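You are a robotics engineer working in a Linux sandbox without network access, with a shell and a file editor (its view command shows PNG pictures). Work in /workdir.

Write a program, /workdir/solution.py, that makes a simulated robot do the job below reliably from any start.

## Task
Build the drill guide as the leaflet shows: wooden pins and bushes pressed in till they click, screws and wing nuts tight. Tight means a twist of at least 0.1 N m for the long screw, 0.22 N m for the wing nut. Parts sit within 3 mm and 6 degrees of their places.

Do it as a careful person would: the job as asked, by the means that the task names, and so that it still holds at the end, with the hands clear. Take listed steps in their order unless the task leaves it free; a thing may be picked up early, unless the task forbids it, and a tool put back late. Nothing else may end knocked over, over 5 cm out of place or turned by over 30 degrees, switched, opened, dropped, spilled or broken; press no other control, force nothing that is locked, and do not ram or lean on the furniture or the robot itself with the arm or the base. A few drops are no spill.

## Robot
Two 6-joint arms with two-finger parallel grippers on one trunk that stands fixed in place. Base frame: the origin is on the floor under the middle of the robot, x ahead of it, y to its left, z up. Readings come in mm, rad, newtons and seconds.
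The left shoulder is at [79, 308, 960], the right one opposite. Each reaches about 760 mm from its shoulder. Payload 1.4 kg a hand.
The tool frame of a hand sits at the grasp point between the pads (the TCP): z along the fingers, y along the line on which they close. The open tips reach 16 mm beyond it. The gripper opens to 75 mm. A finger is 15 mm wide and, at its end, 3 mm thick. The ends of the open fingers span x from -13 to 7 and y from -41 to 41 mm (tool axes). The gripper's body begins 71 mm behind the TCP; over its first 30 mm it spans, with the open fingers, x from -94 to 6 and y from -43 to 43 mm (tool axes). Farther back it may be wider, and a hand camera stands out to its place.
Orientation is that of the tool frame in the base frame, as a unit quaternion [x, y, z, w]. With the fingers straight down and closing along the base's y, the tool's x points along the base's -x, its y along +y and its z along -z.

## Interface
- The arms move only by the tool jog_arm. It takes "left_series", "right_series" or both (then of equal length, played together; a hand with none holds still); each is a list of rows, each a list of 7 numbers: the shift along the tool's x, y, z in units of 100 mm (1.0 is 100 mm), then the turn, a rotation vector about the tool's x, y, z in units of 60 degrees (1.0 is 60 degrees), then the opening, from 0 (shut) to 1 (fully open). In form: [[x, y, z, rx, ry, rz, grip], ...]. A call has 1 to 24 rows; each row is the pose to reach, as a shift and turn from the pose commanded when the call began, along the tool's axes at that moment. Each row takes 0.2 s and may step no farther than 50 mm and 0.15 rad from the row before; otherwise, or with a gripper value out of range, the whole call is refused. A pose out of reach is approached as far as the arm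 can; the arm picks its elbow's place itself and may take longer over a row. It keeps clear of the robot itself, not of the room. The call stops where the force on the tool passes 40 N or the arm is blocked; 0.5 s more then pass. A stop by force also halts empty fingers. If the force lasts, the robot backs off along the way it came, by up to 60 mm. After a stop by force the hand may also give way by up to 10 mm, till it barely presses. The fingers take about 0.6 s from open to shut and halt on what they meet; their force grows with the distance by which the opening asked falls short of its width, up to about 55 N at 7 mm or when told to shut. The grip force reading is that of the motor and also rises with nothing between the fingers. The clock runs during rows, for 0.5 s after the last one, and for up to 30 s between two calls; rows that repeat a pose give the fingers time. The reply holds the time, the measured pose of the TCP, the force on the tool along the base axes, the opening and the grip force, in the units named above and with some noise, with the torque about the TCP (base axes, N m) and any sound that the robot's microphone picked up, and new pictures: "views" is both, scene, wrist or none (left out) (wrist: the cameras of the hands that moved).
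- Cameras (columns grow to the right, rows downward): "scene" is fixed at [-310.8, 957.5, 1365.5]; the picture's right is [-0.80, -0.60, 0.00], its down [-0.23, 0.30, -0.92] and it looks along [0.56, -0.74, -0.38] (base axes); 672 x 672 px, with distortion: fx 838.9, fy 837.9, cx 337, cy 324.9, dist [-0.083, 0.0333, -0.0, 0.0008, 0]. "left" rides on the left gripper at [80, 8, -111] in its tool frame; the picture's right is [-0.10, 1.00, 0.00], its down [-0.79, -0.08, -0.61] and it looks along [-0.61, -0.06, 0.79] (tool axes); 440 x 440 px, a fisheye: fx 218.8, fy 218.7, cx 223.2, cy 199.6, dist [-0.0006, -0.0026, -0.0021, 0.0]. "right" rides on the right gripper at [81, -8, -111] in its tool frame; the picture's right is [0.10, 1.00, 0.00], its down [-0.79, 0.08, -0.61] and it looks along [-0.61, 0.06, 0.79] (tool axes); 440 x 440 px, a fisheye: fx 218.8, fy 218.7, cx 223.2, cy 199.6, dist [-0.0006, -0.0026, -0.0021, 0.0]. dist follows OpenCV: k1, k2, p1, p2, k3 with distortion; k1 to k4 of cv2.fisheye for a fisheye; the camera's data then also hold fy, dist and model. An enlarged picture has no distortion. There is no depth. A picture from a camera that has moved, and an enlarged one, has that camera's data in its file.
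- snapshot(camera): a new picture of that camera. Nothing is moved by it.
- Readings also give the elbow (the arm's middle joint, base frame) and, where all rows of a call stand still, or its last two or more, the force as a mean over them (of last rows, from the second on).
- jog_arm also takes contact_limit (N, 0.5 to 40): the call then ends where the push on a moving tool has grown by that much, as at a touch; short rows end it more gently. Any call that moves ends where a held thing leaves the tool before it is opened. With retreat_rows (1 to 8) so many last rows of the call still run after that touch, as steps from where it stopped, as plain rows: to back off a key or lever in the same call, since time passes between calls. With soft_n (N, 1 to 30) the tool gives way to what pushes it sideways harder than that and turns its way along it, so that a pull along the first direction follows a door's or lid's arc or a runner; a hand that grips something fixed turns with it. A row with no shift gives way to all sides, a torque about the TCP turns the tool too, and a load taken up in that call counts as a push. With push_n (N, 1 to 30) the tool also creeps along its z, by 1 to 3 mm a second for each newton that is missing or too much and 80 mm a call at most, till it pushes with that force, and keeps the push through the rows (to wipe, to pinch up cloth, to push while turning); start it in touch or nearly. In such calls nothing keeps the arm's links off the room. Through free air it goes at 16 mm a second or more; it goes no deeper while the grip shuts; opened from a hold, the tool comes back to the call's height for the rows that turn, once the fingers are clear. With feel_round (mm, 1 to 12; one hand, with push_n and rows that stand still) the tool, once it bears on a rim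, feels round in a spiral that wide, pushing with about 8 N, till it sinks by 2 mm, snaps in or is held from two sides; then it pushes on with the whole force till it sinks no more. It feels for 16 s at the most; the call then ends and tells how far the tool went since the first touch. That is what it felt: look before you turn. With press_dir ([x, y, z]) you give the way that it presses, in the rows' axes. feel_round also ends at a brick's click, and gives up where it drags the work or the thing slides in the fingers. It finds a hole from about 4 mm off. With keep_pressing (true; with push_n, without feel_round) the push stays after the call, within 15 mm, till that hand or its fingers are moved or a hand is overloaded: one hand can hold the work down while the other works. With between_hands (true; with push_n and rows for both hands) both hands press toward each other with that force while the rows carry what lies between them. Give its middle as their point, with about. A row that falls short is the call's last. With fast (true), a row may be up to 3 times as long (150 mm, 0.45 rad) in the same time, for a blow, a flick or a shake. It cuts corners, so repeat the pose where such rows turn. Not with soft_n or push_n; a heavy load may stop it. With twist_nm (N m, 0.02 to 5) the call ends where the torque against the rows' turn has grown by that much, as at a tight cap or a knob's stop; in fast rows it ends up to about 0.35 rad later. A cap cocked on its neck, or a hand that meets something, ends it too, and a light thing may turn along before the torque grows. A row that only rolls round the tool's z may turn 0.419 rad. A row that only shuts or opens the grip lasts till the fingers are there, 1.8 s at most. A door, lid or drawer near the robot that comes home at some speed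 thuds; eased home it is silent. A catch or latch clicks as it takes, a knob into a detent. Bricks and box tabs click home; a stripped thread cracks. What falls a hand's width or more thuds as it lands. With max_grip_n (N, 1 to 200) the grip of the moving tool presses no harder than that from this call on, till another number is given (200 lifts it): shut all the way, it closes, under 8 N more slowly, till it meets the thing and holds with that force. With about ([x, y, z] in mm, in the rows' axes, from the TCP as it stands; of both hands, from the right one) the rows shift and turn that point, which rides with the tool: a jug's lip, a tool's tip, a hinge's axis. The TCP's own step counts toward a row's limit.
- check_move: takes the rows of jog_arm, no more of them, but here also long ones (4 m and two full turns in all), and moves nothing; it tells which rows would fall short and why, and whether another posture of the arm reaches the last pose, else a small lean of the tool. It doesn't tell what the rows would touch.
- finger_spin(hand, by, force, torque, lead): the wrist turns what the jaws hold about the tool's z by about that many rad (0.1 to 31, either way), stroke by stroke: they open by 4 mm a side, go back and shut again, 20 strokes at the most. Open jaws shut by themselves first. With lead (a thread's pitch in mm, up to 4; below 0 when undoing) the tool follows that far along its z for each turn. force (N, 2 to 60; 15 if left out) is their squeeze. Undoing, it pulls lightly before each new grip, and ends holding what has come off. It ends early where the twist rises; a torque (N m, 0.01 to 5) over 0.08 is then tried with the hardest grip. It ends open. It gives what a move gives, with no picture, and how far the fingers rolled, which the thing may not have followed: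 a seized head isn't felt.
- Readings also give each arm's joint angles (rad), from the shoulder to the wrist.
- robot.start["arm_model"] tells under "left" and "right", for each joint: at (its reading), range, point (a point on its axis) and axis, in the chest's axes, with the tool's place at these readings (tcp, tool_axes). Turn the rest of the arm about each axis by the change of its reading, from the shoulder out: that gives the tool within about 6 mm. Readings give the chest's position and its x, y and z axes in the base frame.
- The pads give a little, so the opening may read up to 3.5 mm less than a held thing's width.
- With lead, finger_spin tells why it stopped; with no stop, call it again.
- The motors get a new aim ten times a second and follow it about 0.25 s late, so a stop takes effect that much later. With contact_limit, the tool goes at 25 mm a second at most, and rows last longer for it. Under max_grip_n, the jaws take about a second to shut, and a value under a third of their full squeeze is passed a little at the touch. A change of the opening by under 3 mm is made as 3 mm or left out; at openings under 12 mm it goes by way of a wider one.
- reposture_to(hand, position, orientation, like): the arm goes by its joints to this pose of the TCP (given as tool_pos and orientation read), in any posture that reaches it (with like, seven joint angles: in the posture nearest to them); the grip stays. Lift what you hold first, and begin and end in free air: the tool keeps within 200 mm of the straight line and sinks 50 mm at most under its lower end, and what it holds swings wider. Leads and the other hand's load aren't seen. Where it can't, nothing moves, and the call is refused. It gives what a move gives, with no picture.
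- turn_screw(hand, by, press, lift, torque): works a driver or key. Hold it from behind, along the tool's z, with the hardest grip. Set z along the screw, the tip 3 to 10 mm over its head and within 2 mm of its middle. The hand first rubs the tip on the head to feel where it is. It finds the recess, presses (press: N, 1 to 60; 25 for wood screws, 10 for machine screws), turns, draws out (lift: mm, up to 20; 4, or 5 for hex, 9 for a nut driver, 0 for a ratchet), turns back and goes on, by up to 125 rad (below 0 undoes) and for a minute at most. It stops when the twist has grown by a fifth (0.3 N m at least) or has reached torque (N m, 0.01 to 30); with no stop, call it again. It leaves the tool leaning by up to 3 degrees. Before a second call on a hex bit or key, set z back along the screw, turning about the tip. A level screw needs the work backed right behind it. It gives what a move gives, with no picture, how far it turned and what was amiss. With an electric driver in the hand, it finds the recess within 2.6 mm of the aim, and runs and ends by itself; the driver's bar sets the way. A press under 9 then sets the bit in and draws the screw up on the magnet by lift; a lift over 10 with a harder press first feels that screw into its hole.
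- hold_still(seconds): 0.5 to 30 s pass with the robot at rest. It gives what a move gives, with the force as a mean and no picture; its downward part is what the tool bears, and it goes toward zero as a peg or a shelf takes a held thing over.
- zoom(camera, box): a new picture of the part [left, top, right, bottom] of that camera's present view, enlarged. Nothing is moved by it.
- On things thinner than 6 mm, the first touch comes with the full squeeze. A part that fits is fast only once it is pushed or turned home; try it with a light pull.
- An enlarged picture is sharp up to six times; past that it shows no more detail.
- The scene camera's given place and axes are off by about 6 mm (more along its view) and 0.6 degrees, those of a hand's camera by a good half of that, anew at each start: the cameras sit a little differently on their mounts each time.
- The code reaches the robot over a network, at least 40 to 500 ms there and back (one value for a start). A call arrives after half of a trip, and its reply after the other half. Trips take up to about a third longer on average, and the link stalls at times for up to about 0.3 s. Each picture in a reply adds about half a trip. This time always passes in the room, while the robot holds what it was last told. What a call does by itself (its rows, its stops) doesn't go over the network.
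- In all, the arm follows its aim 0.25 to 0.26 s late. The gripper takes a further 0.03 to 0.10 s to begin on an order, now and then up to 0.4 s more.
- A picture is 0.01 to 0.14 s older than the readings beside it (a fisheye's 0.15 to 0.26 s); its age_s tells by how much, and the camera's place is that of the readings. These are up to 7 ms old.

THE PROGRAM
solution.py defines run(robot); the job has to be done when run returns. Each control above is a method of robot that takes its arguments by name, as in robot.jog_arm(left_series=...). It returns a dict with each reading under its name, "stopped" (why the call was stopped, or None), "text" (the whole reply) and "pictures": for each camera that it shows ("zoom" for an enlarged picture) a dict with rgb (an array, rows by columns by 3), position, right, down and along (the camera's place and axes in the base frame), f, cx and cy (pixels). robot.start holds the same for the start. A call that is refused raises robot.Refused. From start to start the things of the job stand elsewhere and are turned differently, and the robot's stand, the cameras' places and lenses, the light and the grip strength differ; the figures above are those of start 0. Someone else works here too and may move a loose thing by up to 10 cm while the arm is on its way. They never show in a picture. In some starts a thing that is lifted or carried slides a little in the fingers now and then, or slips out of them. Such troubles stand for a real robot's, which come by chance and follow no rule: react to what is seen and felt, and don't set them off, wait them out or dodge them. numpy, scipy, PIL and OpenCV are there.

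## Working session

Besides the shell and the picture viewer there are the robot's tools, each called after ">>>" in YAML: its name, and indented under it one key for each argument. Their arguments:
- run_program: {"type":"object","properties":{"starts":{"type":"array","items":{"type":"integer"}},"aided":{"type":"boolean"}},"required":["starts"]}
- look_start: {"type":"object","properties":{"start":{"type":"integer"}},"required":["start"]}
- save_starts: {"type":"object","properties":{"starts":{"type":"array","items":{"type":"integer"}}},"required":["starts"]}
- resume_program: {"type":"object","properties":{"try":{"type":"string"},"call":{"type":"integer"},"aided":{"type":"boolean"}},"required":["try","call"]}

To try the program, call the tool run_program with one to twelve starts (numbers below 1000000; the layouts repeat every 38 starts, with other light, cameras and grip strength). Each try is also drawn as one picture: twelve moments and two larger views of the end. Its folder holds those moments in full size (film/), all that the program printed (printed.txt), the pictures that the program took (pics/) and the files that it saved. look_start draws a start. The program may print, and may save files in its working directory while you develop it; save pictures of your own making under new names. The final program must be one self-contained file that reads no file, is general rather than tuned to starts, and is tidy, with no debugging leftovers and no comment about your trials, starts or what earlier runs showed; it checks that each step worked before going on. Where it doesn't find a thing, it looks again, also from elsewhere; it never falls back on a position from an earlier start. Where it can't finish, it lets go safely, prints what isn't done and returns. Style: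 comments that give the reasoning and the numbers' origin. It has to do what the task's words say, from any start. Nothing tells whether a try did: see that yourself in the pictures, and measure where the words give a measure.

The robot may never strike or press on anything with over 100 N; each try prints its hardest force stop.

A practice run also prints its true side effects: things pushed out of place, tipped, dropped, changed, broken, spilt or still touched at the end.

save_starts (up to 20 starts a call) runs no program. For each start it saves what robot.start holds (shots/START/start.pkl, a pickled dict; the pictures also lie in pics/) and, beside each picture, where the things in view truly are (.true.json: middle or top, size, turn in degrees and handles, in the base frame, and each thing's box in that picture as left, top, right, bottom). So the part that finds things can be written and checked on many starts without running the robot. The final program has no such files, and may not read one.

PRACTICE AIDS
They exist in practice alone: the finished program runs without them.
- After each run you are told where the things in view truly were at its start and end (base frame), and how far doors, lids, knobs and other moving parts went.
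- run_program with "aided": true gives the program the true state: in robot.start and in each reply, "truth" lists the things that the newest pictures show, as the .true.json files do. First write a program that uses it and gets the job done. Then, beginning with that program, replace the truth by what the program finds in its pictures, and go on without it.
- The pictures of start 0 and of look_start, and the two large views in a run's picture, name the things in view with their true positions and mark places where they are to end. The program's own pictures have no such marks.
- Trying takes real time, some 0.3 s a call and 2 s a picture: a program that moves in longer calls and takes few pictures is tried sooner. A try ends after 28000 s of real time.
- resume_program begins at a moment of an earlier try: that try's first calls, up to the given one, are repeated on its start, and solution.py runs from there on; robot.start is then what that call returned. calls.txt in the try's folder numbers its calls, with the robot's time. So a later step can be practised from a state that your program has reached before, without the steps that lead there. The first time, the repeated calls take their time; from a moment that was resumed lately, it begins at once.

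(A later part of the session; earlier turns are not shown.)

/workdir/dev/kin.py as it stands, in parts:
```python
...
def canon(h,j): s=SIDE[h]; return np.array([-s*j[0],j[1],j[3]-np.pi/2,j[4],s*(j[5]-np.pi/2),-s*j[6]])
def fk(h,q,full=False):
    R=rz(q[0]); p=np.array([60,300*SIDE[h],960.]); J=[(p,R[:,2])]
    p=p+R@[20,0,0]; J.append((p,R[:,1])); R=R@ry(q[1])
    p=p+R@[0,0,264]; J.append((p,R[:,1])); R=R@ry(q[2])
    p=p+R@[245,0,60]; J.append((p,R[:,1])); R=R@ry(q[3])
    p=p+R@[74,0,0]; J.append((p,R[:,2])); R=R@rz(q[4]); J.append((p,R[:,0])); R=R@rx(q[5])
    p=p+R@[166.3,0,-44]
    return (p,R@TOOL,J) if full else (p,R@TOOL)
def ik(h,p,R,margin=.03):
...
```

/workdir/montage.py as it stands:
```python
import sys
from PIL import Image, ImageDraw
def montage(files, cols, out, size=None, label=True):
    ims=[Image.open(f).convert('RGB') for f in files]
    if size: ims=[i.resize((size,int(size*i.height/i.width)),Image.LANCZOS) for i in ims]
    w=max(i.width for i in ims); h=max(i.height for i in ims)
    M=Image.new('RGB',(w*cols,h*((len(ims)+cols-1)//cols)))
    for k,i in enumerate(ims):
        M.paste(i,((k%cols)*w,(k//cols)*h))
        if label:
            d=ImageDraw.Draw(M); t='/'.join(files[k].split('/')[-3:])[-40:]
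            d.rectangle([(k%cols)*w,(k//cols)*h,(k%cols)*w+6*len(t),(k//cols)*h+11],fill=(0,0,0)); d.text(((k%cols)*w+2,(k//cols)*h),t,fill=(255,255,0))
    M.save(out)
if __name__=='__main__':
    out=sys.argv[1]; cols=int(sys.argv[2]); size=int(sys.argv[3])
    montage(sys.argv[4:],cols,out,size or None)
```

>>> run_program:
  starts: [0,1]

```text
start 0: the program ran to its end; ended at 441 s after 472 calls; force stops 0; side effects: none; picture: runs/012_start0/film.png
truly, at the start (base frame, mm): guide fence middle [455.0, -112.0, 752.0], turned -90.0 degrees; bush plate middle [385.0, -112.0, 748.0], turned -90.0 degrees; stop block middle [357.0, -311.0, 752.0], turned -12.0 degrees; wide washer middle [475.0, -362.0, 753.0], turned -90.0 degrees; stop block middle [573.0, -484.0, 752.0], turned -83.0 degrees; wide washer middle [475.0, -422.0, 753.0], turned -90.0 degrees; index pin middle [348.0, 77.0, 762.0], turned 179.0 degrees; blue drill bush middle [454.0, 331.0, 752.0], turned -91.0 degrees; red drill bush middle [500.0, 321.0, 752.0], turned 64.0 degrees; blue drill bush middle [352.0, 36.0, 752.0], turned -68.0 degrees; red drill bush middle [598.0, 149.0, 752.0], turned 95.0 degrees; blue drill bush middle [599.0, 211.0, 752.0], turned -165.0 degrees; red drill bush middle [368.0, 247.0, 752.0], turned -107.0 degrees; blue drill bush middle [341.0, 180.0, 752.0], turned -114.0 degrees; locating pin middle [525.0, 288.0, 764.0], turned -90.0 degrees; long screw middle [329.0, 219.0, 744.0], turned 108.0 degrees
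truly, at the end (base frame, mm): guide fence middle [455.0, -112.0, 752.0], turned -90.0 degrees; bush plate middle [385.0, -112.0, 748.0], turned -90.0 degrees; stop block middle [357.0, -311.0, 752.0], turned -12.0 degrees; wide washer middle [475.0, -362.0, 753.0], turned -90.0 degrees; stop block middle [573.0, -484.0, 752.0], turned -83.0 degrees; wide washer middle [475.0, -422.0, 753.0], turned -90.0 degrees; index pin middle [348.0, 77.0, 762.0], turned 179.0 degrees; blue drill bush middle [454.0, 331.0, 752.0], turned -91.0 degrees; red drill bush middle [500.0, 321.0, 752.0], turned 64.0 degrees; blue drill bush middle [352.0, 36.0, 752.0], turned -68.0 degrees; red drill bush middle [598.0, 149.0, 752.0], turned 95.0 degrees; blue drill bush middle [599.0, 211.0, 752.0], turned -165.0 degrees; red drill bush middle [368.0, 247.0, 752.0], turned -107.0 degrees; blue drill bush middle [341.0, 180.0, 752.0], turned -114.0 degrees; locating pin middle [525.0, 288.0, 764.0], turned -90.0 degrees; long screw middle [329.0, 219.0, 744.0], turned 108.0 degrees

start 1: the program ran to its end; ended at 420 s after 472 calls; force stops 0; side effects: none; picture: runs/012_start1/film.png
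truly, at the start (base frame, mm): guide fence middle [355.0, -112.0, 752.0], turned -90.0 degrees; bush plate middle [285.0, -112.0, 748.0], turned -90.0 degrees; stop block middle [263.0, -304.0, 752.0], turned 74.0 degrees; wide washer middle [375.0, -362.0, 753.0], turned -90.0 degrees; stop block middle [256.0, -367.0, 752.0], turned 109.0 degrees; wide washer middle [375.0, -422.0, 753.0], turned -90.0 degrees; index pin middle [286.0, 70.0, 762.0], turned 119.0 degrees; blue drill bush middle [235.0, 220.0, 752.0], turned -147.0 degrees; red drill bush middle [265.0, 158.0, 752.0], turned 107.0 degrees; blue drill bush middle [332.0, 207.0, 753.0], turned -84.0 degrees; red drill bush middle [465.0, 236.0, 752.0], turned 31.0 degrees; blue drill bush middle [237.0, 305.0, 752.0], turned 131.0 degrees; red drill bush middle [379.0, 158.0, 752.0], turned 106.0 degrees; blue drill bush middle [230.0, 162.0, 752.0], turned 78.0 degrees; locating pin middle [425.0, 288.0, 764.0], turned -90.0 degrees; long screw middle [260.0, 34.0, 746.0], turned -19.0 degrees
truly, at the end (base frame, mm): guide fence middle [355.0, -112.0, 752.0], turned -90.0 degrees; bush plate middle [285.0, -112.0, 748.0], turned -90.0 degrees; stop block middle [263.0, -304.0, 752.0], turned 74.0 degrees; wide washer middle [375.0, -362.0, 753.0], turned -90.0 degrees; wide washer middle [375.0, -422.0, 753.0], turned -90.0 degrees; index pin middle [286.0, 70.0, 762.0], turned 119.0 degrees; blue drill bush middle [235.0, 220.0, 752.0], turned -147.0 degrees; red drill bush middle [265.0, 158.0, 752.0], turned 107.0 degrees; blue drill bush middle [332.0, 207.0, 753.0], turned -84.0 degrees; red drill bush middle [465.0, 236.0, 752.0], turned 31.0 degrees; blue drill bush middle [237.0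, 305.0, 752.0], turned 131.0 degrees; red drill bush middle [379.0, 158.0, 752.0], turned 106.0 degrees; blue drill bush middle [230.0, 162.0, 752.0], turned 78.0 degrees; locating pin middle [425.0, 288.0, 764.0], turned -90.0 degrees; long screw middle [260.0, 34.0, 746.0], turned -19.0 degrees; wing nut middle [477.0, -490.0, 750.0], turned 9.0 degrees
```

```bash
cd /workdir; python -c "import matplotlib; print(matplotlib.__version__)"; cat > dev/hy1.py <<'EOF'
import pickle,sys
from kin import *
np.set_printoptions(precision=2,suppress=True,linewidth=170)
def jac(h,q):
    p,R,J=fk(h,q,True); return np.array([np.r_[np.cross(a,(p-o)/1000),a] for o,a in J]).T
L=pickle.load(open(sys.argv[1]+'/log.pk','rb'))
for e in L[:int(sys.argv[2])]:
    h=e['h']; r=e['r']; q=canon(h,r[h+'_joint angles']); qc=ik(h,e['p'],e['R'],0)
    qm=ik(h,np.array(r[h+'_tool_pos']),Rot.from_quat(r[h+'_orientation']).as_matrix(),0)
    tau=jac(h,q).T@np.r_[r[h+'_contact_force'],r[h+'_ft_torque']]
    print(e['kind'].ljust(5),np.degrees(qc),np.degrees(qm-qc),tau,np.array(r[h+'_tool_pos'])-e['p'])
EOF
cd dev; python hy1.py ../runs/012_start0 75
```

```text
start [22.63  5.79 12.33 71.88  0.   22.63] [-0.42 -0.17  0.21 -0.24  0.79 -0.54] [0.   0.14 0.14 0.02 0.01 0.03] [0. 0. 0.]
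big   [-14.6   28.39  -9.64  71.25   0.   -14.6 ] [-0.03  0.02  0.65 -0.61  0.22 -0.03] [0.25 0.77 2.39 1.76 0.17 0.25] [-0.3  0.5 -3. ]
still [-14.6   28.39  -9.64  71.25   0.   -14.6 ] [-0.07  0.22  0.23 -0.4   0.22 -0.07] [0.34 0.23 0.77 0.56 0.13 0.12] [ 0.5  0.  -2.5]
rand  [-10.83  30.79 -13.45  74.81  -5.01 -12.27] [-0.37  0.06  0.48 -0.68  0.71 -0.69] [-0.35  0.84  1.93  1.29 -0.02 -0.04] [ 0.45 -0.86 -2.87]
rand  [-14.04  26.7   -8.1   71.76   0.95 -15.93] [ 0.01  0.81 -0.13 -0.29  0.51 -0.29] [-0.02 -0.79 -1.88 -1.21 -0.05  0.04] [ 1.74  0.93 -4.47]
rand  [-16.15  27.37  -6.74  70.06   1.95 -15.15] [-0.01  0.4  -0.72  0.55  0.42 -0.56] [ 0.21 -0.67 -0.64 -0.09  0.07  0.02] [1.14 0.45 0.69]
rand  [-14.11  30.29 -11.59  75.32  -2.12 -17.5 ] [-0.51  0.14  0.29 -0.23  1.03 -0.07] [-0.42  0.79  2.6   1.96 -0.06  0.13] [-0.62 -0.01 -2.3 ]
rand  [-18.44  23.02  -1.19  68.4   -1.61 -19.18] [ 0.08  0.93 -0.26  0.08  0.55  0.03] [ 0.13 -0.55 -1.76 -1.19  0.02 -0.05] [ 1.03  1.87 -4.2 ]
rand  [-17.56  40.06 -26.43  80.74   5.93 -20.07] [-0.32 -0.06  0.58 -0.34  0.27  0.22] [-0.02  1.1   2.51  1.91 -0.07  0.14] [-1.31 -0.86 -1.87]
rand  [-18.52  24.47  -4.94  66.55   1.61 -16.12] [-0.09  1.02 -0.53  0.21  1.1  -0.81] [ 0.16 -0.51 -2.09 -1.64  0.1  -0.1 ] [ 1.87  1.58 -3.91]
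rand  [-16.51  29.22 -10.59  71.58   0.28 -14.77] [-0.42 -0.06  0.55 -0.54  1.1  -0.44] [-0.52 -0.04  0.42  0.43 -0.16 -0.12] [-0.14  0.34 -2.22]
rand  [-11.71  31.41 -14.59  75.12  -3.24  -9.94] [-0.38 -0.03  0.31 -0.31  1.1  -0.41] [-0.15  1.07  3.16  2.4   0.03  0.11] [-0.02  0.51 -1.45]
rand  [-16.53  27.3  -11.11  69.66   1.12 -15.41] [ 0.11  1.14 -0.44  0.12  0.19  0.06] [-0.08 -0.15 -0.75 -0.63 -0.08  0.01] [ 1.35  0.96 -5.17]
rand  [-12.67  28.6   -7.06  68.35  -3.87 -11.07] [-0.29  0.02 -0.32 -0.    0.91 -0.64] [-0.28 -0.73 -2.13 -1.5  -0.16 -0.13] [1.55 0.03 0.79]
rand  [-13.3   33.43 -11.99  72.86  -0.08 -12.27] [-0.02 -0.12  0.52 -0.51  0.41 -0.14] [-0.04  1.14  3.32  2.45  0.06  0.11] [-0.03  0.99 -1.61]
rand  [-15.64  25.31  -5.91  70.14   3.27 -10.53] [-0.08  0.79 -0.33  0.05  0.37 -0.72] [-0.14 -0.1  -0.75 -0.68 -0.12 -0.08] [ 1.03 -0.23 -3.24]
rand  [-16.71  23.19  -4.9   66.46   2.06 -12.5 ] [-0.13  0.99 -0.51  0.48  0.98 -0.32] [ 0.35 -0.42 -1.11 -0.74  0.23  0.08] [ 0.52  1.75 -3.6 ]
rand  [-12.78  31.99 -13.1   72.6   -0.36 -14.39] [-0.43 -0.33  0.86 -0.54  1.06 -0.32] [-0.78  1.54  3.39  2.28 -0.24  0.03] [-1.41  0.44 -1.72]
rand  [-14.01  34.5  -18.1   77.01  -1.51  -6.23] [ 0.   -0.1   0.73 -0.66  0.89 -0.65] [ 0.   -0.03  1.06  1.07 -0.01 -0.04] [ 0.19  2.12 -2.66]
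rand  [-15.02  26.54  -3.32  64.96   1.73 -17.96] [ 0.05  0.83 -0.19 -0.2   0.47 -0.08] [-0.11 -0.51  0.2   0.64 -0.08  0.12] [ 1.46  1.3  -4.3 ]
rand  [-14.91  24.86  -8.22  70.69   1.93  -9.66] [-0.1   0.58  0.96 -0.83  0.39 -0.62] [ 0.15  0.87  1.06  0.37 -0.   -0.03] [-0.89  0.27 -7.53]
rand  [-14.01  32.88 -14.75  71.38   0.65 -16.94] [-0.33 -0.12  0.89 -0.64  1.   -0.03] [-0.34  1.36  3.13  2.21 -0.06  0.16] [-1.14  1.04 -3.14]
rand  [-15.4   25.64  -4.14  65.54   2.56 -17.62] [ 0.02  0.99 -0.11 -0.21  0.63 -0.22] [-0.53 -0.83 -3.02 -2.29 -0.28 -0.16] [ 1.19  1.54 -5.53]
j0    [-15.15  25.64  -4.14  65.54   2.56 -17.62] [-0.13  0.79  0.09 -0.22  0.63 -0.11] [ 0.05 -0.65 -2.11 -1.55 -0.03 -0.15] [ 0.16  0.95 -5.13]
j0    [-14.9   25.64  -4.14  65.54   2.56 -17.62] [-0.39  0.78  0.19 -0.24  0.85 -0.35] [-0.16  0.36  0.34  0.04 -0.11  0.07] [-0.47 -0.04 -5.53]
j0    [-14.65  25.64  -4.14  65.54   2.56 -17.62] [-0.2   0.76  0.2  -0.3   0.63 -0.37] [-0.11 -0.07 -0.48 -0.41 -0.06 -0.05] [-0.08  0.37 -5.43]
j0    [-14.4   25.64  -4.14  65.54   2.56 -17.62] [-0.18  0.76  0.22 -0.3   0.73 -0.22] [-0.14  0.87  1.41  0.74 -0.04 -0.02] [-0.1   0.88 -5.53]
j0    [-14.15  25.64  -4.14  65.54   2.56 -17.62] [-0.19  0.72  0.2  -0.32  0.87 -0.32] [-0.35 -0.35 -1.79 -1.48 -0.18 -0.23] [ 0.2   1.09 -5.23]
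j0    [-13.9   25.64  -4.14  65.54   2.56 -17.62] [-0.25  0.77  0.11 -0.19  0.83 -0.13] [-0.14  0.11 -0.27 -0.34 -0.05 -0.07] [-0.1   0.79 -5.13]
j0    [-13.65  25.64  -4.14  65.54   2.56 -17.62] [-0.14  0.72  0.2  -0.25  0.71 -0.23] [-0.06 -0.11 -0.48 -0.39 -0.02 -0.04] [-0.1   1.09 -5.13]
j0    [-13.4   25.64  -4.14  65.54   2.56 -17.62] [-0.25  0.76  0.18 -0.29  0.71 -0.09] [-0.28  0.38  0.17 -0.15 -0.13 -0.11] [-0.08  0.49 -5.33]
j0    [-13.65  25.64  -4.14  65.54   2.56 -17.62] [-0.06  0.76  0.16 -0.26  0.71 -0.15] [ 0.03  0.44  0.06 -0.28  0.04 -0.  ] [ 0.2   1.59 -5.23]
j0    [-13.9   25.64  -4.14  65.54   2.56 -17.62] [ 0.02  0.73  0.2  -0.26  0.71 -0.32] [ 0.06  0.32 -0.05 -0.31  0.06  0.02] [ 0.2   1.99 -5.23]
j0    [-14.15  25.64  -4.14  65.54   2.56 -17.62] [ 0.05  0.78  0.14 -0.23  0.83 -0.31] [-0.12  0.2   0.44  0.32  0.    0.02] [ 0.4   2.49 -5.33]
j0    [-14.4   25.64  -4.14  65.54   2.56 -17.62] [ 0.07  0.69  0.22 -0.31  0.87 -0.42] [0.2  0.26 0.32 0.12 0.12 0.08] [ 0.5   2.58 -5.13]
j0    [-14.65  25.64  -4.14  65.54   2.56 -17.62] [ 0.1   0.76  0.13 -0.21  0.73 -0.3 ] [ 0.09 -0.16 -0.21 -0.1   0.07  0.04] [ 0.42  2.47 -5.13]
j0    [-14.9   25.64  -4.14  65.54   2.56 -17.62] [ 0.16  0.7   0.21 -0.33  0.76 -0.25] [ 0.26 -0.29 -0.57 -0.36  0.14  0.04] [ 0.73  2.96 -5.13]
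j0    [-15.15  25.64  -4.14  65.54   2.56 -17.62] [ 0.09  0.81 -0.07  0.09  0.82 -0.35] [-0.01  0.4   0.4   0.08  0.03 -0.01] [ 0.16  2.75 -4.53]
j0    [-15.4   25.64  -4.14  65.54   2.56 -17.62] [-0.03  0.64  0.05 -0.24  0.7  -0.25] [ 0.22 -0.62 -1.05 -0.52  0.06 -0.03] [ 0.79  1.54 -4.13]
j1    [-15.4   25.89  -4.14  65.54   2.56 -17.62] [-0.03  0.36  0.07 -0.23  0.7  -0.26] [ 0.32 -0.23 -0.24 -0.05  0.13  0.01] [ 0.86  1.49 -2.57]
j1    [-15.4   26.14  -4.14  65.54   2.56 -17.62] [-0.08  0.1   0.31 -0.46  0.7  -0.31] [-0.09 -0.16 -0.56 -0.41 -0.04 -0.01] [ 0.73  1.14 -2.11]
j1    [-15.4   26.39  -4.14  65.54   2.56 -17.62] [ 0.07  0.15  0.22 -0.06  0.76 -0.28] [-0.35 -0.29  0.38  0.62 -0.17 -0.06] [-0.19  2.59 -1.85]
j1    [-15.4   26.64  -4.14  65.54   2.56 -17.62] [-0.06 -0.05  0.29 -0.32  0.68 -0.3 ] [-0.25 -0.18  0.17  0.33 -0.11  0.02] [ 0.39  1.34 -1.09]
j1    [-15.4   26.89  -4.14  65.54   2.56 -17.62] [ 0.01  0.22  0.25 -0.19  0.73 -0.25] [0.33 1.09 2.78 1.86 0.18 0.1 ] [-0.02  2.09 -2.43]
j1    [-15.4   27.14  -4.14  65.54   2.56 -17.62] [-0.06  0.03  0.33 -0.32  0.74 -0.32] [ 0.02 -0.15  0.45  0.56  0.04  0.09] [ 0.18  1.54 -1.68]
j1    [-15.4   27.39  -4.14  65.54   2.56 -17.62] [-0.1   0.28  0.16 -0.03  0.79 -0.26] [ 0.42  0.04 -0.29 -0.31  0.15 -0.01] [-0.42  1.68 -2.32]
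j1    [-15.4   27.64  -4.14  65.54   2.56 -17.62] [-0.12  0.14  0.02 -0.12  0.82 -0.28] [-0.07 -0.23 -0.37 -0.21  0.03 -0.01] [ 0.69  1.32 -1.07]
j1    [-15.4   27.39  -4.14  65.54   2.56 -17.62] [-0.18  0.28  0.07 -0.05  0.83 -0.34] [0.24 1.06 1.57 0.71 0.15 0.13] [-0.02  1.08 -2.02]
j1    [-15.4   27.14  -4.14  65.54   2.56 -17.62] [-0.13  0.55 -0.14  0.14  0.82 -0.29] [0.46 0.61 1.05 0.57 0.24 0.13] [ 0.08  1.44 -2.68]
j1    [-15.4   26.89  -4.14  65.54   2.56 -17.62] [-0.03  0.74 -0.07 -0.05  0.64 -0.3 ] [-0.28 -0.09 -0.61 -0.54 -0.1  -0.04] [ 0.38  1.39 -4.13]
j1    [-15.4   26.64  -4.14  65.54   2.56 -17.62] [-0.07  0.71  0.19 -0.25  0.7  -0.33] [-0.06  0.78  1.85  1.2  -0.04  0.04] [-0.01  1.44 -5.09]
j1    [-15.4   26.39  -4.14  65.54   2.56 -17.62] [-0.12  0.93  0.19 -0.22  0.7  -0.38] [-0.14  0.18  0.08 -0.07 -0.06 -0.02] [-0.39  1.19 -6.35]
j1    [-15.4   26.14  -4.14  65.54   2.56 -17.62] [-0.09  1.02  0.05 -0.02  0.74 -0.34] [-0.03  1.07  2.09  1.21 -0.    0.02] [-0.47  1.54 -6.21]
j1    [-15.4   25.89  -4.14  65.54   2.56 -17.62] [-0.13  1.07  0.13 -0.15  0.69 -0.38] [-0.1   0.38  0.23 -0.04 -0.06  0.02] [-0.44  1.09 -6.87]
j1    [-15.4   25.64  -4.14  65.54   2.56 -17.62] [-0.17  1.21  0.04 -0.06  0.73 -0.42] [ 0.11  0.61  0.16 -0.33  0.01 -0.03] [-0.51  0.94 -7.33]
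j2    [-15.4   25.64  -3.89  65.54   2.56 -17.62] [-0.19  0.78  0.1  -0.31  0.72 -0.43] [ 0.04 -0.59 -2.19 -1.66 -0.03 -0.08] [ 0.46  0.51 -5.17]
j2    [-15.4   25.64  -3.64  65.54   2.56 -17.62] [-0.12  0.57  0.32 -0.35  0.65 -0.36] [0.3  0.41 0.83 0.46 0.18 0.08] [-0.17  0.99 -4.81]
j2    [-15.4   25.64  -3.39  65.54   2.56 -17.62] [-0.09  0.43  0.47 -0.61  0.65 -0.33] [-0.04 -0.08 -0.79 -0.69 -0.01 -0.03] [ 0.3   1.07 -4.66]
j2    [-15.4   25.64  -3.14  65.54   2.56 -17.62] [-0.1   0.36  0.35 -0.57  0.62 -0.35] [ 0.25 -0.45 -1.25 -0.89  0.11 -0.03] [ 0.68  0.74 -3.82]
j2    [-15.4   25.64  -2.89  65.54   2.56 -17.62] [-0.19  0.4   0.2  -0.38  0.88 -0.45] [ 0.06 -0.09 -0.67 -0.57 -0.   -0.02] [ 0.66  0.92 -3.38]
j2    [-15.4   25.64  -2.64  65.54   2.56 -17.62] [-0.26  0.45  0.5  -0.5   0.86 -0.53] [0.19 0.99 2.6  1.76 0.14 0.2 ] [-0.45  0.69 -4.85]
j2    [-15.4   25.64  -2.39  65.54   2.56 -17.62] [-0.23  0.42  0.32 -0.55  0.86 -0.39] [ 0.03 -0.27 -0.74 -0.54  0.   -0.02] [ 0.64  0.67 -4.02]
j2    [-15.4   25.64  -2.14  65.54   2.56 -17.62] [-0.22  0.4   0.38 -0.51  0.76 -0.5 ] [-0.04  0.71  1.68  1.06  0.01  0.16] [ 0.13  0.54 -4.1 ]
j2    [-15.4   25.64  -2.39  65.54   2.56 -17.62] [-0.03  0.43  0.38 -0.26  0.87 -0.42] [0.13 1.02 2.57 1.73 0.03 0.06] [-0.46  2.27 -4.12]
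j2    [-15.4   25.64  -2.64  65.54   2.56 -17.62] [-0.12  0.41  0.25 -0.14  0.72 -0.39] [ 0.04  0.3   0.26  0.05  0.01 -0.03] [-0.55  1.29 -3.45]
j2    [-15.4   25.64  -2.89  65.54   2.56 -17.62] [-0.31  0.37  0.22 -0.25  0.85 -0.45] [ 0.07 -0.7  -2.51 -1.89 -0.05 -0.06] [-0.14  0.32 -3.18]
j2    [-15.4   25.64  -3.14  65.54   2.56 -17.62] [-0.21  0.39  0.44 -0.28  0.74 -0.47] [ 0.45 -0.04  0.61  0.6   0.19  0.07] [-1.02  0.84 -4.12]
j2    [-15.4   25.64  -3.39  65.54   2.56 -17.62] [-0.08  0.38  0.55 -0.51  0.73 -0.32] [0.18 0.88 1.96 1.26 0.08 0.08] [-0.4   1.57 -4.66]
j2    [-15.4   25.64  -3.64  65.54   2.56 -17.62] [-0.16  0.32  0.55 -0.43  0.68 -0.4 ] [0.16 0.32 0.73 0.44 0.06 0.03] [-0.77  0.99 -4.21]
j2    [-15.4   25.64  -3.89  65.54   2.56 -17.62] [-0.17  0.39  0.31 -0.12  0.72 -0.41] [-0.07  0.48  0.84  0.46 -0.    0.02] [-0.94  1.01 -3.57]
j2    [-15.4   25.64  -4.14  65.54   2.56 -17.62] [-0.15  0.4   0.14  0.06  0.78 -0.38] [0.15 0.02 0.7  0.68 0.06 0.07] [-0.81  1.34 -2.93]
j3    [-15.4   25.64  -4.14  66.04   2.56 -17.62] [-0.23  0.4   0.05 -0.34  0.79 -0.46] [-0.08 -0.23 -0.56 -0.38 -0.05 -0.04] [ 1.13  0.27 -2.79]
j3    [-15.4   25.64  -4.14  66.54   2.56 -17.62] [-0.17  0.3   0.32 -0.32  0.7  -0.43] [0.17 0.13 0.11 0.03 0.09 0.07] [-0.13  0.71 -3.18]
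j3    [-15.4   25.64  -4.14  67.04   2.56 -17.62] [-0.03  0.4   0.26 -0.13  0.71 -0.42] [-0.11  0.9   2.27  1.52 -0.05  0.05] [-0.4   1.75 -3.38]
j3    [-15.4   25.64  -4.14  67.54   2.56 -17.62] [-0.12  0.38  0.25 -0.62  0.72 -0.4 ] [-0.01 -0.31 -0.67 -0.4  -0.   -0.08] [ 1.44  0.69 -3.6 ]Traceback (most recent call last):
  File "<string>", line 1, in <module>
    import matplotlib; print(matplotlib.__version__)
    ^^^^^^^^^^^^^^^^^
ModuleNotFoundError: No module named 'matplotlib'
```

```bash
cd /workdir/dev; cat > hy1.py <<'EOF'
import pickle,sys
from kin import *
np.set_printoptions(precision=2,suppress=True,linewidth=170)
L=pickle.load(open(sys.argv[1]+'/log.pk','rb'))
for e in L[int(sys.argv[2]):int(sys.argv[3])]:
    h=e['h']; r=e['r']; q=canon(h,r[h+'_joint angles']); qc=ik(h,e['p'],e['R'],0)
    print(e['kind'].ljust(5),np.degrees(qc),np.degrees(q-qc),np.array(r[h+'_tool_pos'])-e['p'],r[h+'_contact_force'],r['time'])
EOF
python hy1.py ../runs/012_start1 18 90
```

```text
rand  [-14.01  34.5  -18.1   77.01  -1.51  -6.23] [ 0.03  0.22  0.01 -0.01  0.89 -0.48] [ 0.79  2.12 -1.06] [-1.8, 0.3, -2.5] 19.9
rand  [-15.02  26.54  -3.32  64.96   1.73 -17.96] [ 0.29  1.08 -0.56  0.13  0.28  0.25] [ 2.16  2.2  -3.8 ] [5.1, 0.4, 1.4] 20.9
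rand  [-14.91  24.86  -8.22  70.69   1.93  -9.66] [-0.1   0.92  0.04  0.01  0.55 -0.54] [-0.29  0.97 -5.33] [-0.7, 0.3, -2.1] 22.0
rand  [-14.01  32.88 -14.75  71.38   0.65 -16.94] [-0.37 -0.16  0.96 -0.56  1.02 -0.08] [-2.04  0.84 -2.74] [-6.4, 1.2, -1.3] 23.0
rand  [-15.4   25.64  -4.14  65.54   2.56 -17.62] [-0.13  1.23 -0.84  0.35  0.43 -0.37] [ 1.69  0.24 -3.73] [6.8, -0.8, 1.7] 24.0
j0    [-15.15  25.64  -4.14  65.54   2.56 -17.62] [-0.15  1.17 -0.38  0.23  0.43 -0.26] [ 0.06 -0.05 -4.93] [3.2, -0.9, 0.9] 24.9
j0    [-14.9   25.64  -4.14  65.54   2.56 -17.62] [-0.29  1.17 -0.38  0.23  0.43 -0.2 ] [-0.17 -0.94 -5.13] [1.1, -0.8, -1.0] 25.7
j0    [-14.65  25.64  -4.14  65.54   2.56 -17.62] [-0.37  1.17 -0.38  0.23  0.43 -0.26] [-0.48 -0.73 -5.23] [-6.0, 0.1, -2.3] 26.5
j0    [-14.4   25.64  -4.14  65.54   2.56 -17.62] [-0.39  1.06 -0.38  0.23  0.43 -0.26] [-0.5  -1.32 -5.03] [1.5, -0.7, -0.1] 27.4
j0    [-14.15  25.64  -4.14  65.54   2.56 -17.62] [-0.24  0.94 -0.38  0.23  0.43 -0.26] [ 0.1  -0.61 -4.23] [-0.6, -1.8, -1.9] 28.2
j0    [-13.9   25.64  -4.14  65.54   2.56 -17.62] [-0.2   0.88 -0.38  0.23  0.55 -0.26] [ 0.1  -0.21 -3.73] [3.3, -0.5, 0.5] 29.0
j0    [-13.65  25.64  -4.14  65.54   2.56 -17.62] [-0.33  0.88 -0.26  0.18  0.55 -0.2 ] [-0.5  -0.51 -4.03] [4.1, -2.0, 2.7] 29.8
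j0    [-13.4   25.64  -4.14  65.54   2.56 -17.62] [-0.3   0.88 -0.26  0.23  0.55 -0.26] [-0.38 -0.51 -3.83] [2.1, -1.2, 0.3] 30.7
j0    [-13.65  25.64  -4.14  65.54   2.56 -17.62] [-0.33  0.77 -0.15  0.18  0.55 -0.37] [-0.4  -0.71 -3.53] [-0.6, -0.4, 0.2] 31.6
j0    [-13.9   25.64  -4.14  65.54   2.56 -17.62] [-0.08  0.65 -0.26  0.18  0.55 -0.37] [ 0.1   0.69 -3.03] [7.9, -1.7, 2.0] 32.4
j0    [-14.15  25.64  -4.14  65.54   2.56 -17.62] [ 0.17  0.77 -0.26  0.18  0.43 -0.26] [ 0.2   1.89 -3.33] [-0.4, -0.4, 0.4] 33.2
j0    [-14.4   25.64  -4.14  65.54   2.56 -17.62] [ 0.19  0.77 -0.26  0.18  0.55 -0.26] [ 0.5   2.08 -3.23] [-0.1, 0.3, -0.9] 34.0
j0    [-14.65  25.64  -4.14  65.54   2.56 -17.62] [ 0.26  0.77 -0.26  0.23  0.43 -0.26] [ 0.22  2.57 -3.53] [-1.9, 1.1, -0.6] 34.9
j0    [-14.9   25.64  -4.14  65.54   2.56 -17.62] [-0.    0.65 -0.09 -0.17  0.66 -0.26] [ 0.93  1.46 -3.93] [3.3, 0.7, 0.4] 35.7
j0    [-15.15  25.64  -4.14  65.54   2.56 -17.62] [ 0.02  0.77 -0.09 -0.05  0.55 -0.2 ] [ 0.46  1.55 -4.03] [-1.4, 0.9, -1.2] 36.5
j0    [-15.4   25.64  -4.14  65.54   2.56 -17.62] [ 0.1   0.65 -0.09 -0.05  0.55 -0.26] [ 0.59  1.54 -3.83] [-0.7, 0.7, -0.4] 37.4
j1    [-15.4   25.89  -4.14  65.54   2.56 -17.62] [-0.02  0.4  -0.09 -0.17  0.55 -0.26] [ 0.76  0.99 -2.27] [4.6, -1.1, 1.5] 38.2
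j1    [-15.4   26.14  -4.14  65.54   2.56 -17.62] [-0.02  0.67 -0.67  0.58  0.55 -0.26] [ 0.83  1.14 -1.31] [-3.1, 1.3, -1.7] 39.1
j1    [-15.4   26.39  -4.14  65.54   2.56 -17.62] [ 0.1   0.42 -0.38  0.23  0.55 -0.26] [ 1.31  2.09 -0.65] [7.1, -3.0, 1.8] 39.9
j1    [-15.4   26.64  -4.14  65.54   2.56 -17.62] [-0.02  0.46 -0.26  0.23  0.66 -0.37] [ 0.49  0.94 -1.59] [-8.7, 3.9, -2.1] 40.9
j1    [-15.4   26.89  -4.14  65.54   2.56 -17.62] [-0.02  0.32 -0.38  0.23  0.55 -0.37] [ 1.08  1.19 -0.23] [-0.7, -0.2, 1.2] 41.7
j1    [-15.4   27.14  -4.14  65.54   2.56 -17.62] [-0.02  0.24 -0.15  0.23  0.55 -0.26] [-0.02  2.04 -0.88] [-5.7, 2.5, -0.4] 42.5
j1    [-15.4   27.39  -4.14  65.54   2.56 -17.62] [-0.02 -0.01 -0.09  0.18  0.55 -0.37] [0.48 1.38 0.28] [0.0, 0.2, 1.7] 43.5
j1    [-15.4   27.64  -4.14  65.54   2.56 -17.62] [ 0.1   0.37 -0.09  0.18  0.55 -0.37] [ 0.29  2.12 -1.47] [1.8, -0.2, 0.9] 44.4
j1    [-15.4   27.39  -4.14  65.54   2.56 -17.62] [-0.02  0.62 -0.15  0.23  0.55 -0.37] [-0.42  1.48 -2.82] [-2.1, 1.3, -0.9] 45.2
j1    [-15.4   27.14  -4.14  65.54   2.56 -17.62] [-0.13  0.87 -0.15  0.18  0.66 -0.37] [-0.12  1.14 -4.18] [1.2, 0.4, -0.2] 46.0
j1    [-15.4   26.89  -4.14  65.54   2.56 -17.62] [-0.02  0.61  0.02 -0.05  0.55 -0.37] [-0.12  1.39 -4.43] [3.7, -1.3, 0.6] 46.9
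j1    [-15.4   26.64  -4.14  65.54   2.56 -17.62] [-0.02  0.97  0.02  0.06  0.55 -0.37] [-0.51  1.74 -5.89] [0.9, -0.2, -0.7] 47.7
j1    [-15.4   26.39  -4.14  65.54   2.56 -17.62] [-0.02  1.22 -0.15  0.23  0.55 -0.37] [-0.39  1.79 -6.05] [-0.3, -0.5, -1.7] 48.6
j1    [-15.4   26.14  -4.14  65.54   2.56 -17.62] [-0.13  0.67  0.14 -0.17  0.66 -0.26] [-0.07  0.64 -4.61] [-2.9, 1.8, -1.2] 49.5
j1    [-15.4   25.89  -4.14  65.54   2.56 -17.62] [-0.02  0.52  0.14 -0.17  0.55 -0.2 ] [-0.54  1.29 -3.97] [8.1, -2.2, 1.2] 50.5
j1    [-15.4   25.64  -4.14  65.54   2.56 -17.62] [-0.13  0.88  0.31 -0.05  0.55 -0.2 ] [-1.31  1.34 -5.93] [0.5, 0.7, -1.6] 51.4
j2    [-15.4   25.64  -3.89  65.54   2.56 -17.62] [-0.02  0.77  0.06 -0.17  0.55 -0.2 ] [ 0.16  1.41 -4.57] [3.2, -1.0, 0.7] 52.2
j2    [-15.4   25.64  -3.64  65.54   2.56 -17.62] [-0.13  0.77 -0.19 -0.05  0.55 -0.26] [ 0.53  0.59 -3.61] [3.5, -0.6, 1.9] 53.0
j2    [-15.4   25.64  -3.39  65.54   2.56 -17.62] [-0.02  0.65  0.07 -0.05  0.55 -0.2 ] [-0.1   1.27 -3.96] [2.5, -0.1, 0.6] 53.9
j2    [-15.4   25.64  -3.14  65.54   2.56 -17.62] [-0.13  0.65 -0.06 -0.05  0.55 -0.26] [ 0.28  0.54 -3.52] [5.0, -1.7, 1.4] 54.7
j2    [-15.4   25.64  -2.89  65.54   2.56 -17.62] [-0.13  0.65 -0.14 -0.17  0.55 -0.2 ] [ 0.36  0.82 -3.68] [-2.2, -0.2, -0.4] 55.6
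j2    [-15.4   25.64  -2.64  65.54   2.56 -17.62] [-0.13  0.48  0.36 -0.23  0.55 -0.26] [-0.65  0.89 -4.15] [-4.9, 2.0, -1.6] 56.4
j2    [-15.4   25.64  -2.39  65.54   2.56 -17.62] [-0.02  0.48  0.11 -0.23  0.55 -0.26] [ 0.64  1.17 -3.22] [-0.3, -0.3, -0.1] 57.2
j2    [-15.4   25.64  -2.14  65.54   2.56 -17.62] [-0.13  0.48 -0.09  0.06  0.55 -0.26] [ 0.13  0.74 -2.9 ] [4.6, -1.0, 0.4] 58.2
j2    [-15.4   25.64  -2.39  65.54   2.56 -17.62] [-0.13  0.54  0.11  0.06  0.55 -0.26] [-0.66  1.07 -3.62] [-2.4, 1.7, -1.3] 59.0
j2    [-15.4   25.64  -2.64  65.54   2.56 -17.62] [-0.13  0.54  0.24  0.06  0.66 -0.26] [-1.55  1.49 -4.15] [-2.2, 1.0, -1.0] 59.9
j2    [-15.4   25.64  -2.89  65.54   2.56 -17.62] [-0.02  0.48  0.38 -0.05  0.55 -0.2 ] [-1.54  2.32 -4.38] [3.3, -1.2, 0.1] 60.7
j2    [-15.4   25.64  -3.14  65.54   2.56 -17.62] [-0.02  0.54  0.34  0.06  0.55 -0.2 ] [-1.82  1.84 -4.62] [-3.4, 0.4, -2.0] 61.6
j2    [-15.4   25.64  -3.39  65.54   2.56 -17.62] [-0.13  0.54  0.59 -0.17  0.55 -0.26] [-2.6   1.27 -5.26] [-6.3, 2.3, -1.6] 62.4
j2    [-15.4   25.64  -3.64  65.54   2.56 -17.62] [-0.02  0.54  0.15  0.06  0.55 -0.2 ] [-0.57  1.49 -3.61] [-3.1, -0.1, -0.8] 63.2
j2    [-15.4   25.64  -3.89  65.54   2.56 -17.62] [-0.13  0.48  0.4  -0.05  0.72 -0.26] [-1.54  1.61 -4.37] [-0.9, 0.8, -0.8] 64.1
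j2    [-15.4   25.64  -4.14  65.54   2.56 -17.62] [-0.13  0.48  0.65 -0.17  0.66 -0.26] [-2.11  1.64 -5.33] [-1.7, -0.1, -1.1] 64.9
j3    [-15.4   25.64  -4.14  66.04   2.56 -17.62] [-0.13  0.48  0.54 -0.44  0.66 -0.26] [-0.57  0.97 -4.89] [4.1, 0.2, 0.0] 65.7
j3    [-15.4   25.64  -4.14  66.54   2.56 -17.62] [-0.13  0.48  0.42 -0.25  0.43 -0.26] [-1.23  1.01 -4.38] [-4.1, 1.0, -1.8] 66.6
j3    [-15.4   25.64  -4.14  67.04   2.56 -17.62] [-0.13  0.37  0.65 -0.87  0.55 -0.26] [ 0.1   0.75 -4.88] [3.1, -1.2, 0.9] 67.4
j3    [-15.4   25.64  -4.14  67.54   2.56 -17.62] [ 0.1   0.25  0.31 -0.22  0.55 -0.26] [-0.16  1.99 -3.3 ] [4.8, -1.6, 0.6] 68.2
j3    [-15.4   25.64  -4.14  68.04   2.56 -17.62] [-0.02  0.48  0.02 -0.03  0.55 -0.26] [ 0.27  1.53 -2.54] [2.5, -1.4, 0.9] 69.1
j3    [-15.4   25.64  -4.14  68.54   2.56 -17.62] [-0.19  0.54 -0.26  0.16  0.55 -0.26] [ 0.19  0.18 -2.  ] [4.6, -1.1, 0.3] 70.0
j3    [-15.4   25.64  -4.14  69.04   2.56 -17.62] [-0.19  0.54 -0.09 -0.06  0.55 -0.26] [ 0.32  0.62 -2.98] [-2.3, 1.6, 0.1] 70.8
j3    [-15.4   25.64  -4.14  69.54   2.56 -17.62] [-0.02  0.54 -0.09  0.07  0.55 -0.26] [ 0.14  1.56 -2.87] [-1.4, 0.4, -0.5] 71.7
j3    [-15.4   25.64  -4.14  69.04   2.56 -17.62] [-0.13  0.48 -0.09  0.17  0.66 -0.26] [-0.68  1.12 -2.78] [2.4, -0.8, 1.2] 72.5
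j3    [-15.4   25.64  -4.14  68.54   2.56 -17.62] [ 0.1   0.54  0.02  0.16  0.55 -0.2 ] [-0.71  1.98 -3.  ] [0.2, -0.1, -0.1] 73.3
j3    [-15.4   25.64  -4.14  68.04   2.56 -17.62] [-0.02  0.54  0.02  0.25  0.55 -0.2 ] [-1.03  1.83 -2.94] [-0.6, 0.5, -0.3] 74.2
j3    [-15.4   25.64  -4.14  67.54   2.56 -17.62] [-0.02  0.54  0.02  0.47  0.55 -0.2 ] [-1.76  2.09 -3.  ] [0.4, -0.6, 0.2] 75.0
j3    [-15.4   25.64  -4.14  67.04   2.56 -17.62] [ 0.1   0.48  0.02  0.28  0.55 -0.2 ] [-1.    2.55 -2.68] [8.0, -2.7, 1.2] 76.1
j3    [-15.4   25.64  -4.14  66.54   2.56 -17.62] [ 0.1   0.54  0.02  0.38  0.55 -0.2 ] [-1.53  2.01 -3.18] [-0.2, -0.3, 0.5] 76.9
j3    [-15.4   25.64  -4.14  66.04   2.56 -17.62] [-0.02  0.54  0.02  0.48  0.55 -0.2 ] [-1.87  2.17 -2.89] [-3.7, 0.5, -0.9] 77.7
j3    [-15.4   25.64  -4.14  65.54   2.56 -17.62] [-0.02  0.48  0.02  0.18  0.66 -0.2 ] [-0.71  2.04 -3.03] [0.1, -0.4, -0.1] 78.6
j4    [-15.4   25.64  -4.14  65.54   3.06 -17.62] [ 0.1   0.48  0.02 -0.05  0.16 -0.2 ] [-0.1   0.73 -3.08] [1.0, -2.4, -0.6] 79.4
j4    [-15.4   25.64  -4.14  65.54   3.56 -17.62] [ 0.1   0.54  0.02 -0.05  0.35 -0.09] [-0.38  1.73 -3.25] [0.0, -0.9, 0.5] 80.2
j4    [-15.4   25.64  -4.14  65.54   4.06 -17.62] [ 0.1   0.54  0.02 -0.05  0.25 -0.09] [-0.27  1.53 -3.43] [-4.2, 0.3, -0.4] 81.1
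```

```bash
cd /workdir; python montage.py /tmp/m.png 4 0 runs/011_start7/nut[0-7].png runs/011_start7/screw[0-3].png; grep -h -A12 '"wing nut"' shots/*/pics/000_right.true.json | tr -d '\n ' | sed 's/"name"/\n"name"/g' | grep wing | cut -c1-260 | head -12; python - <<'EOF'
import pickle
d=pickle.load(open('/workdir/runs/011_start7/nut0.pkl','rb')); print({k:v for k,v in d['pic'].items() if k!='rgb'})
EOF
```

```text
{'position': array([ 409.6, -370.3,  902.8]), 'right': array([ 0.9678, -0.2515, -0.0027]), 'down': array([-0.1973, -0.7656,  0.6123]), 'along': array([-0.1561, -0.5922, -0.7906]), 'f': 1084.6, 'cx': 207.2, 'cy': 529.6, 'age_s': 0.231}
```

View /tmp/m.png

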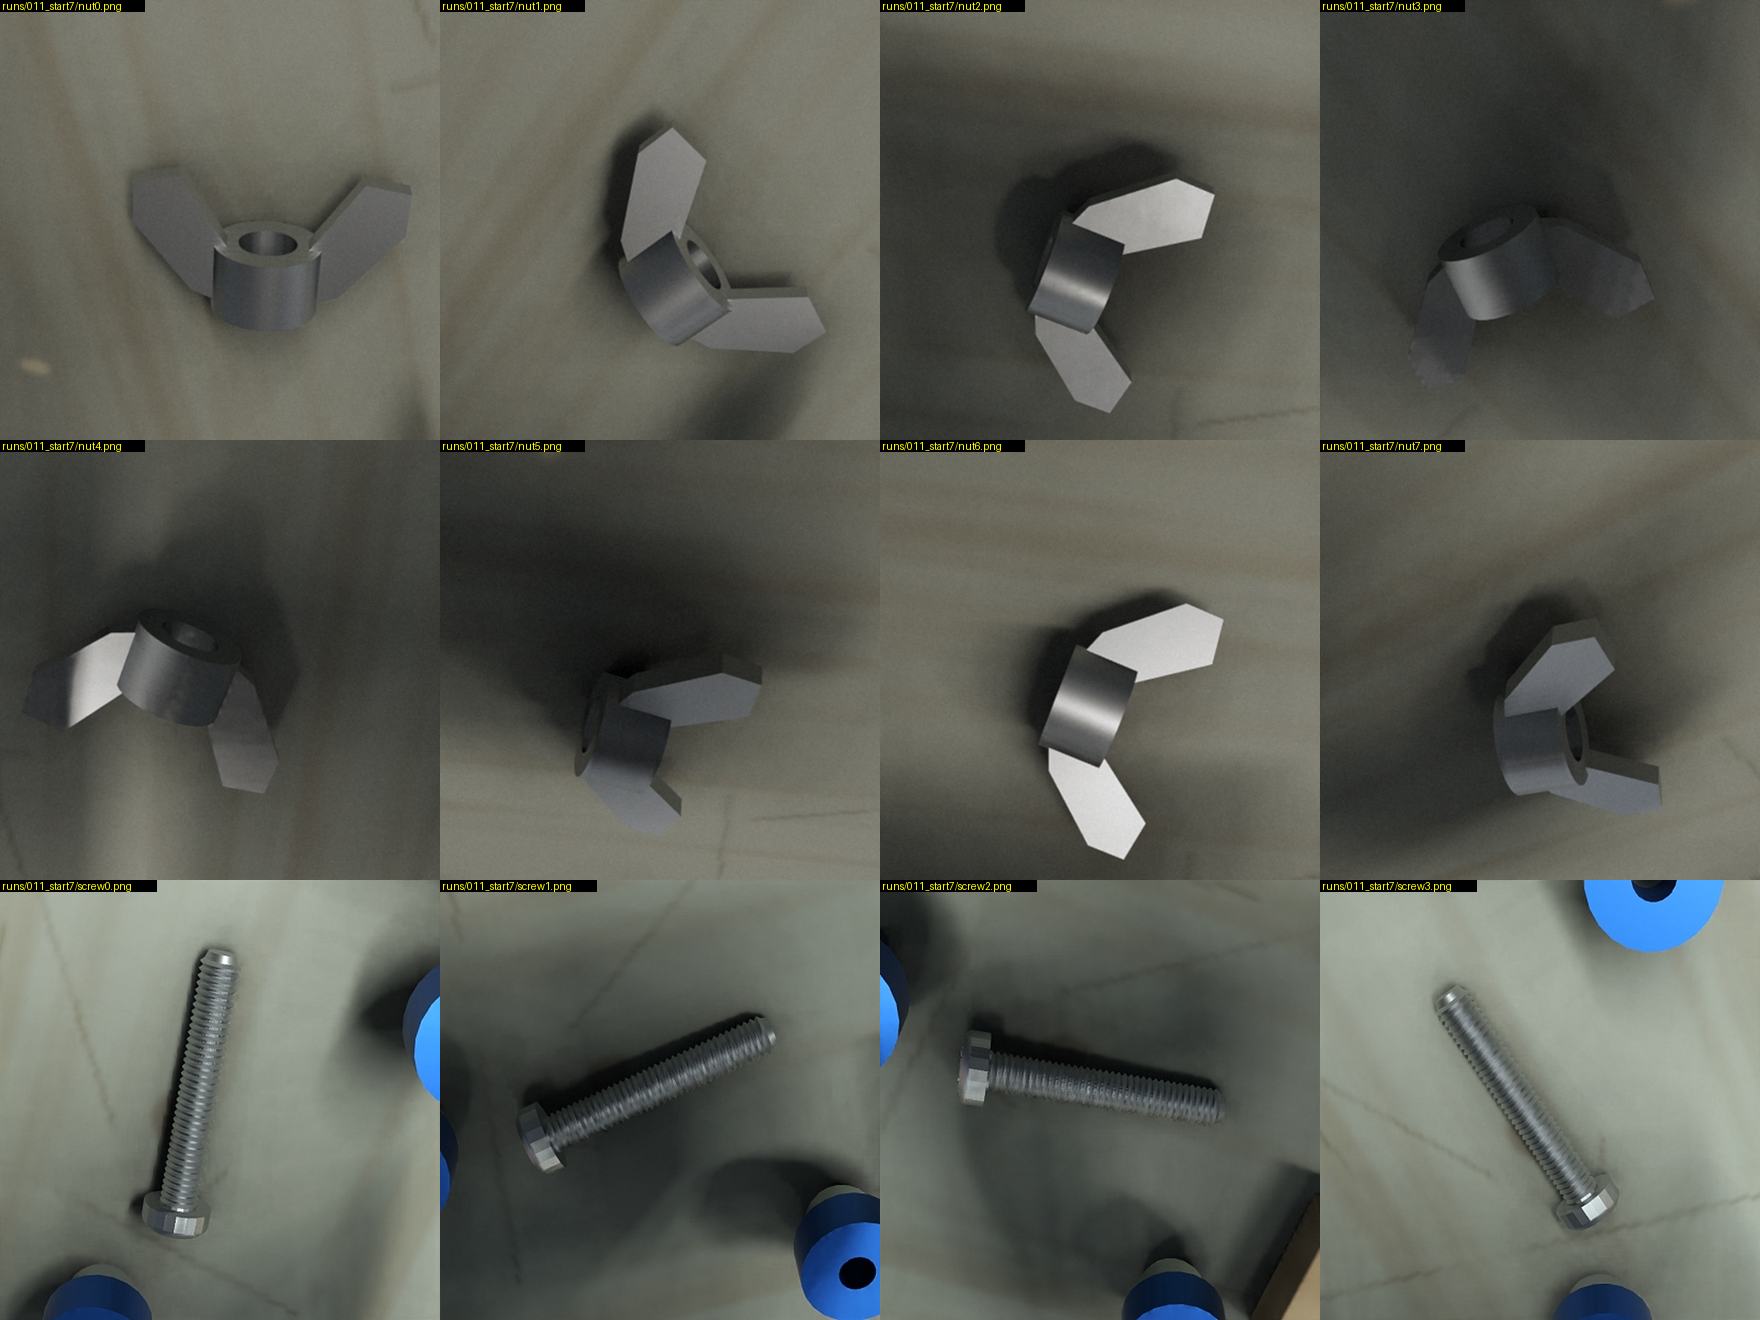

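```bash
cd /workdir; ls runs/007_start1 runs/010_start1 | tr '\n' ' '; python montage.py /tmp/m.png 4 0 runs/010_start1/{side,front,frontopen}_{all,tip}.png runs/007_start1/closed.png runs/007_start1/z0.png
```

```text
runs/007_start1: calls.txt closed.pkl closed.png film film.png pics printed.txt s0.pkl s0.png s1.pkl s1.png s2.pkl s2.png solution.py z0.pkl z0.png z1.pkl z1.png z2.pkl z2.png z2b.pkl z2b.png z3.pkl z3.png z3b.pkl z3b.png  runs/010_start1: calls.txt film film.png front_all.pkl front_all.png front_tip.pkl front_tip.png frontopen_all.pkl frontopen_all.png frontopen_tip.pkl frontopen_tip.png pics printed.txt screw0.pkl screw0.png screw1.pkl screw1.png side_all.pkl side_all.png side_tip.pkl side_tip.png solution.py 
```

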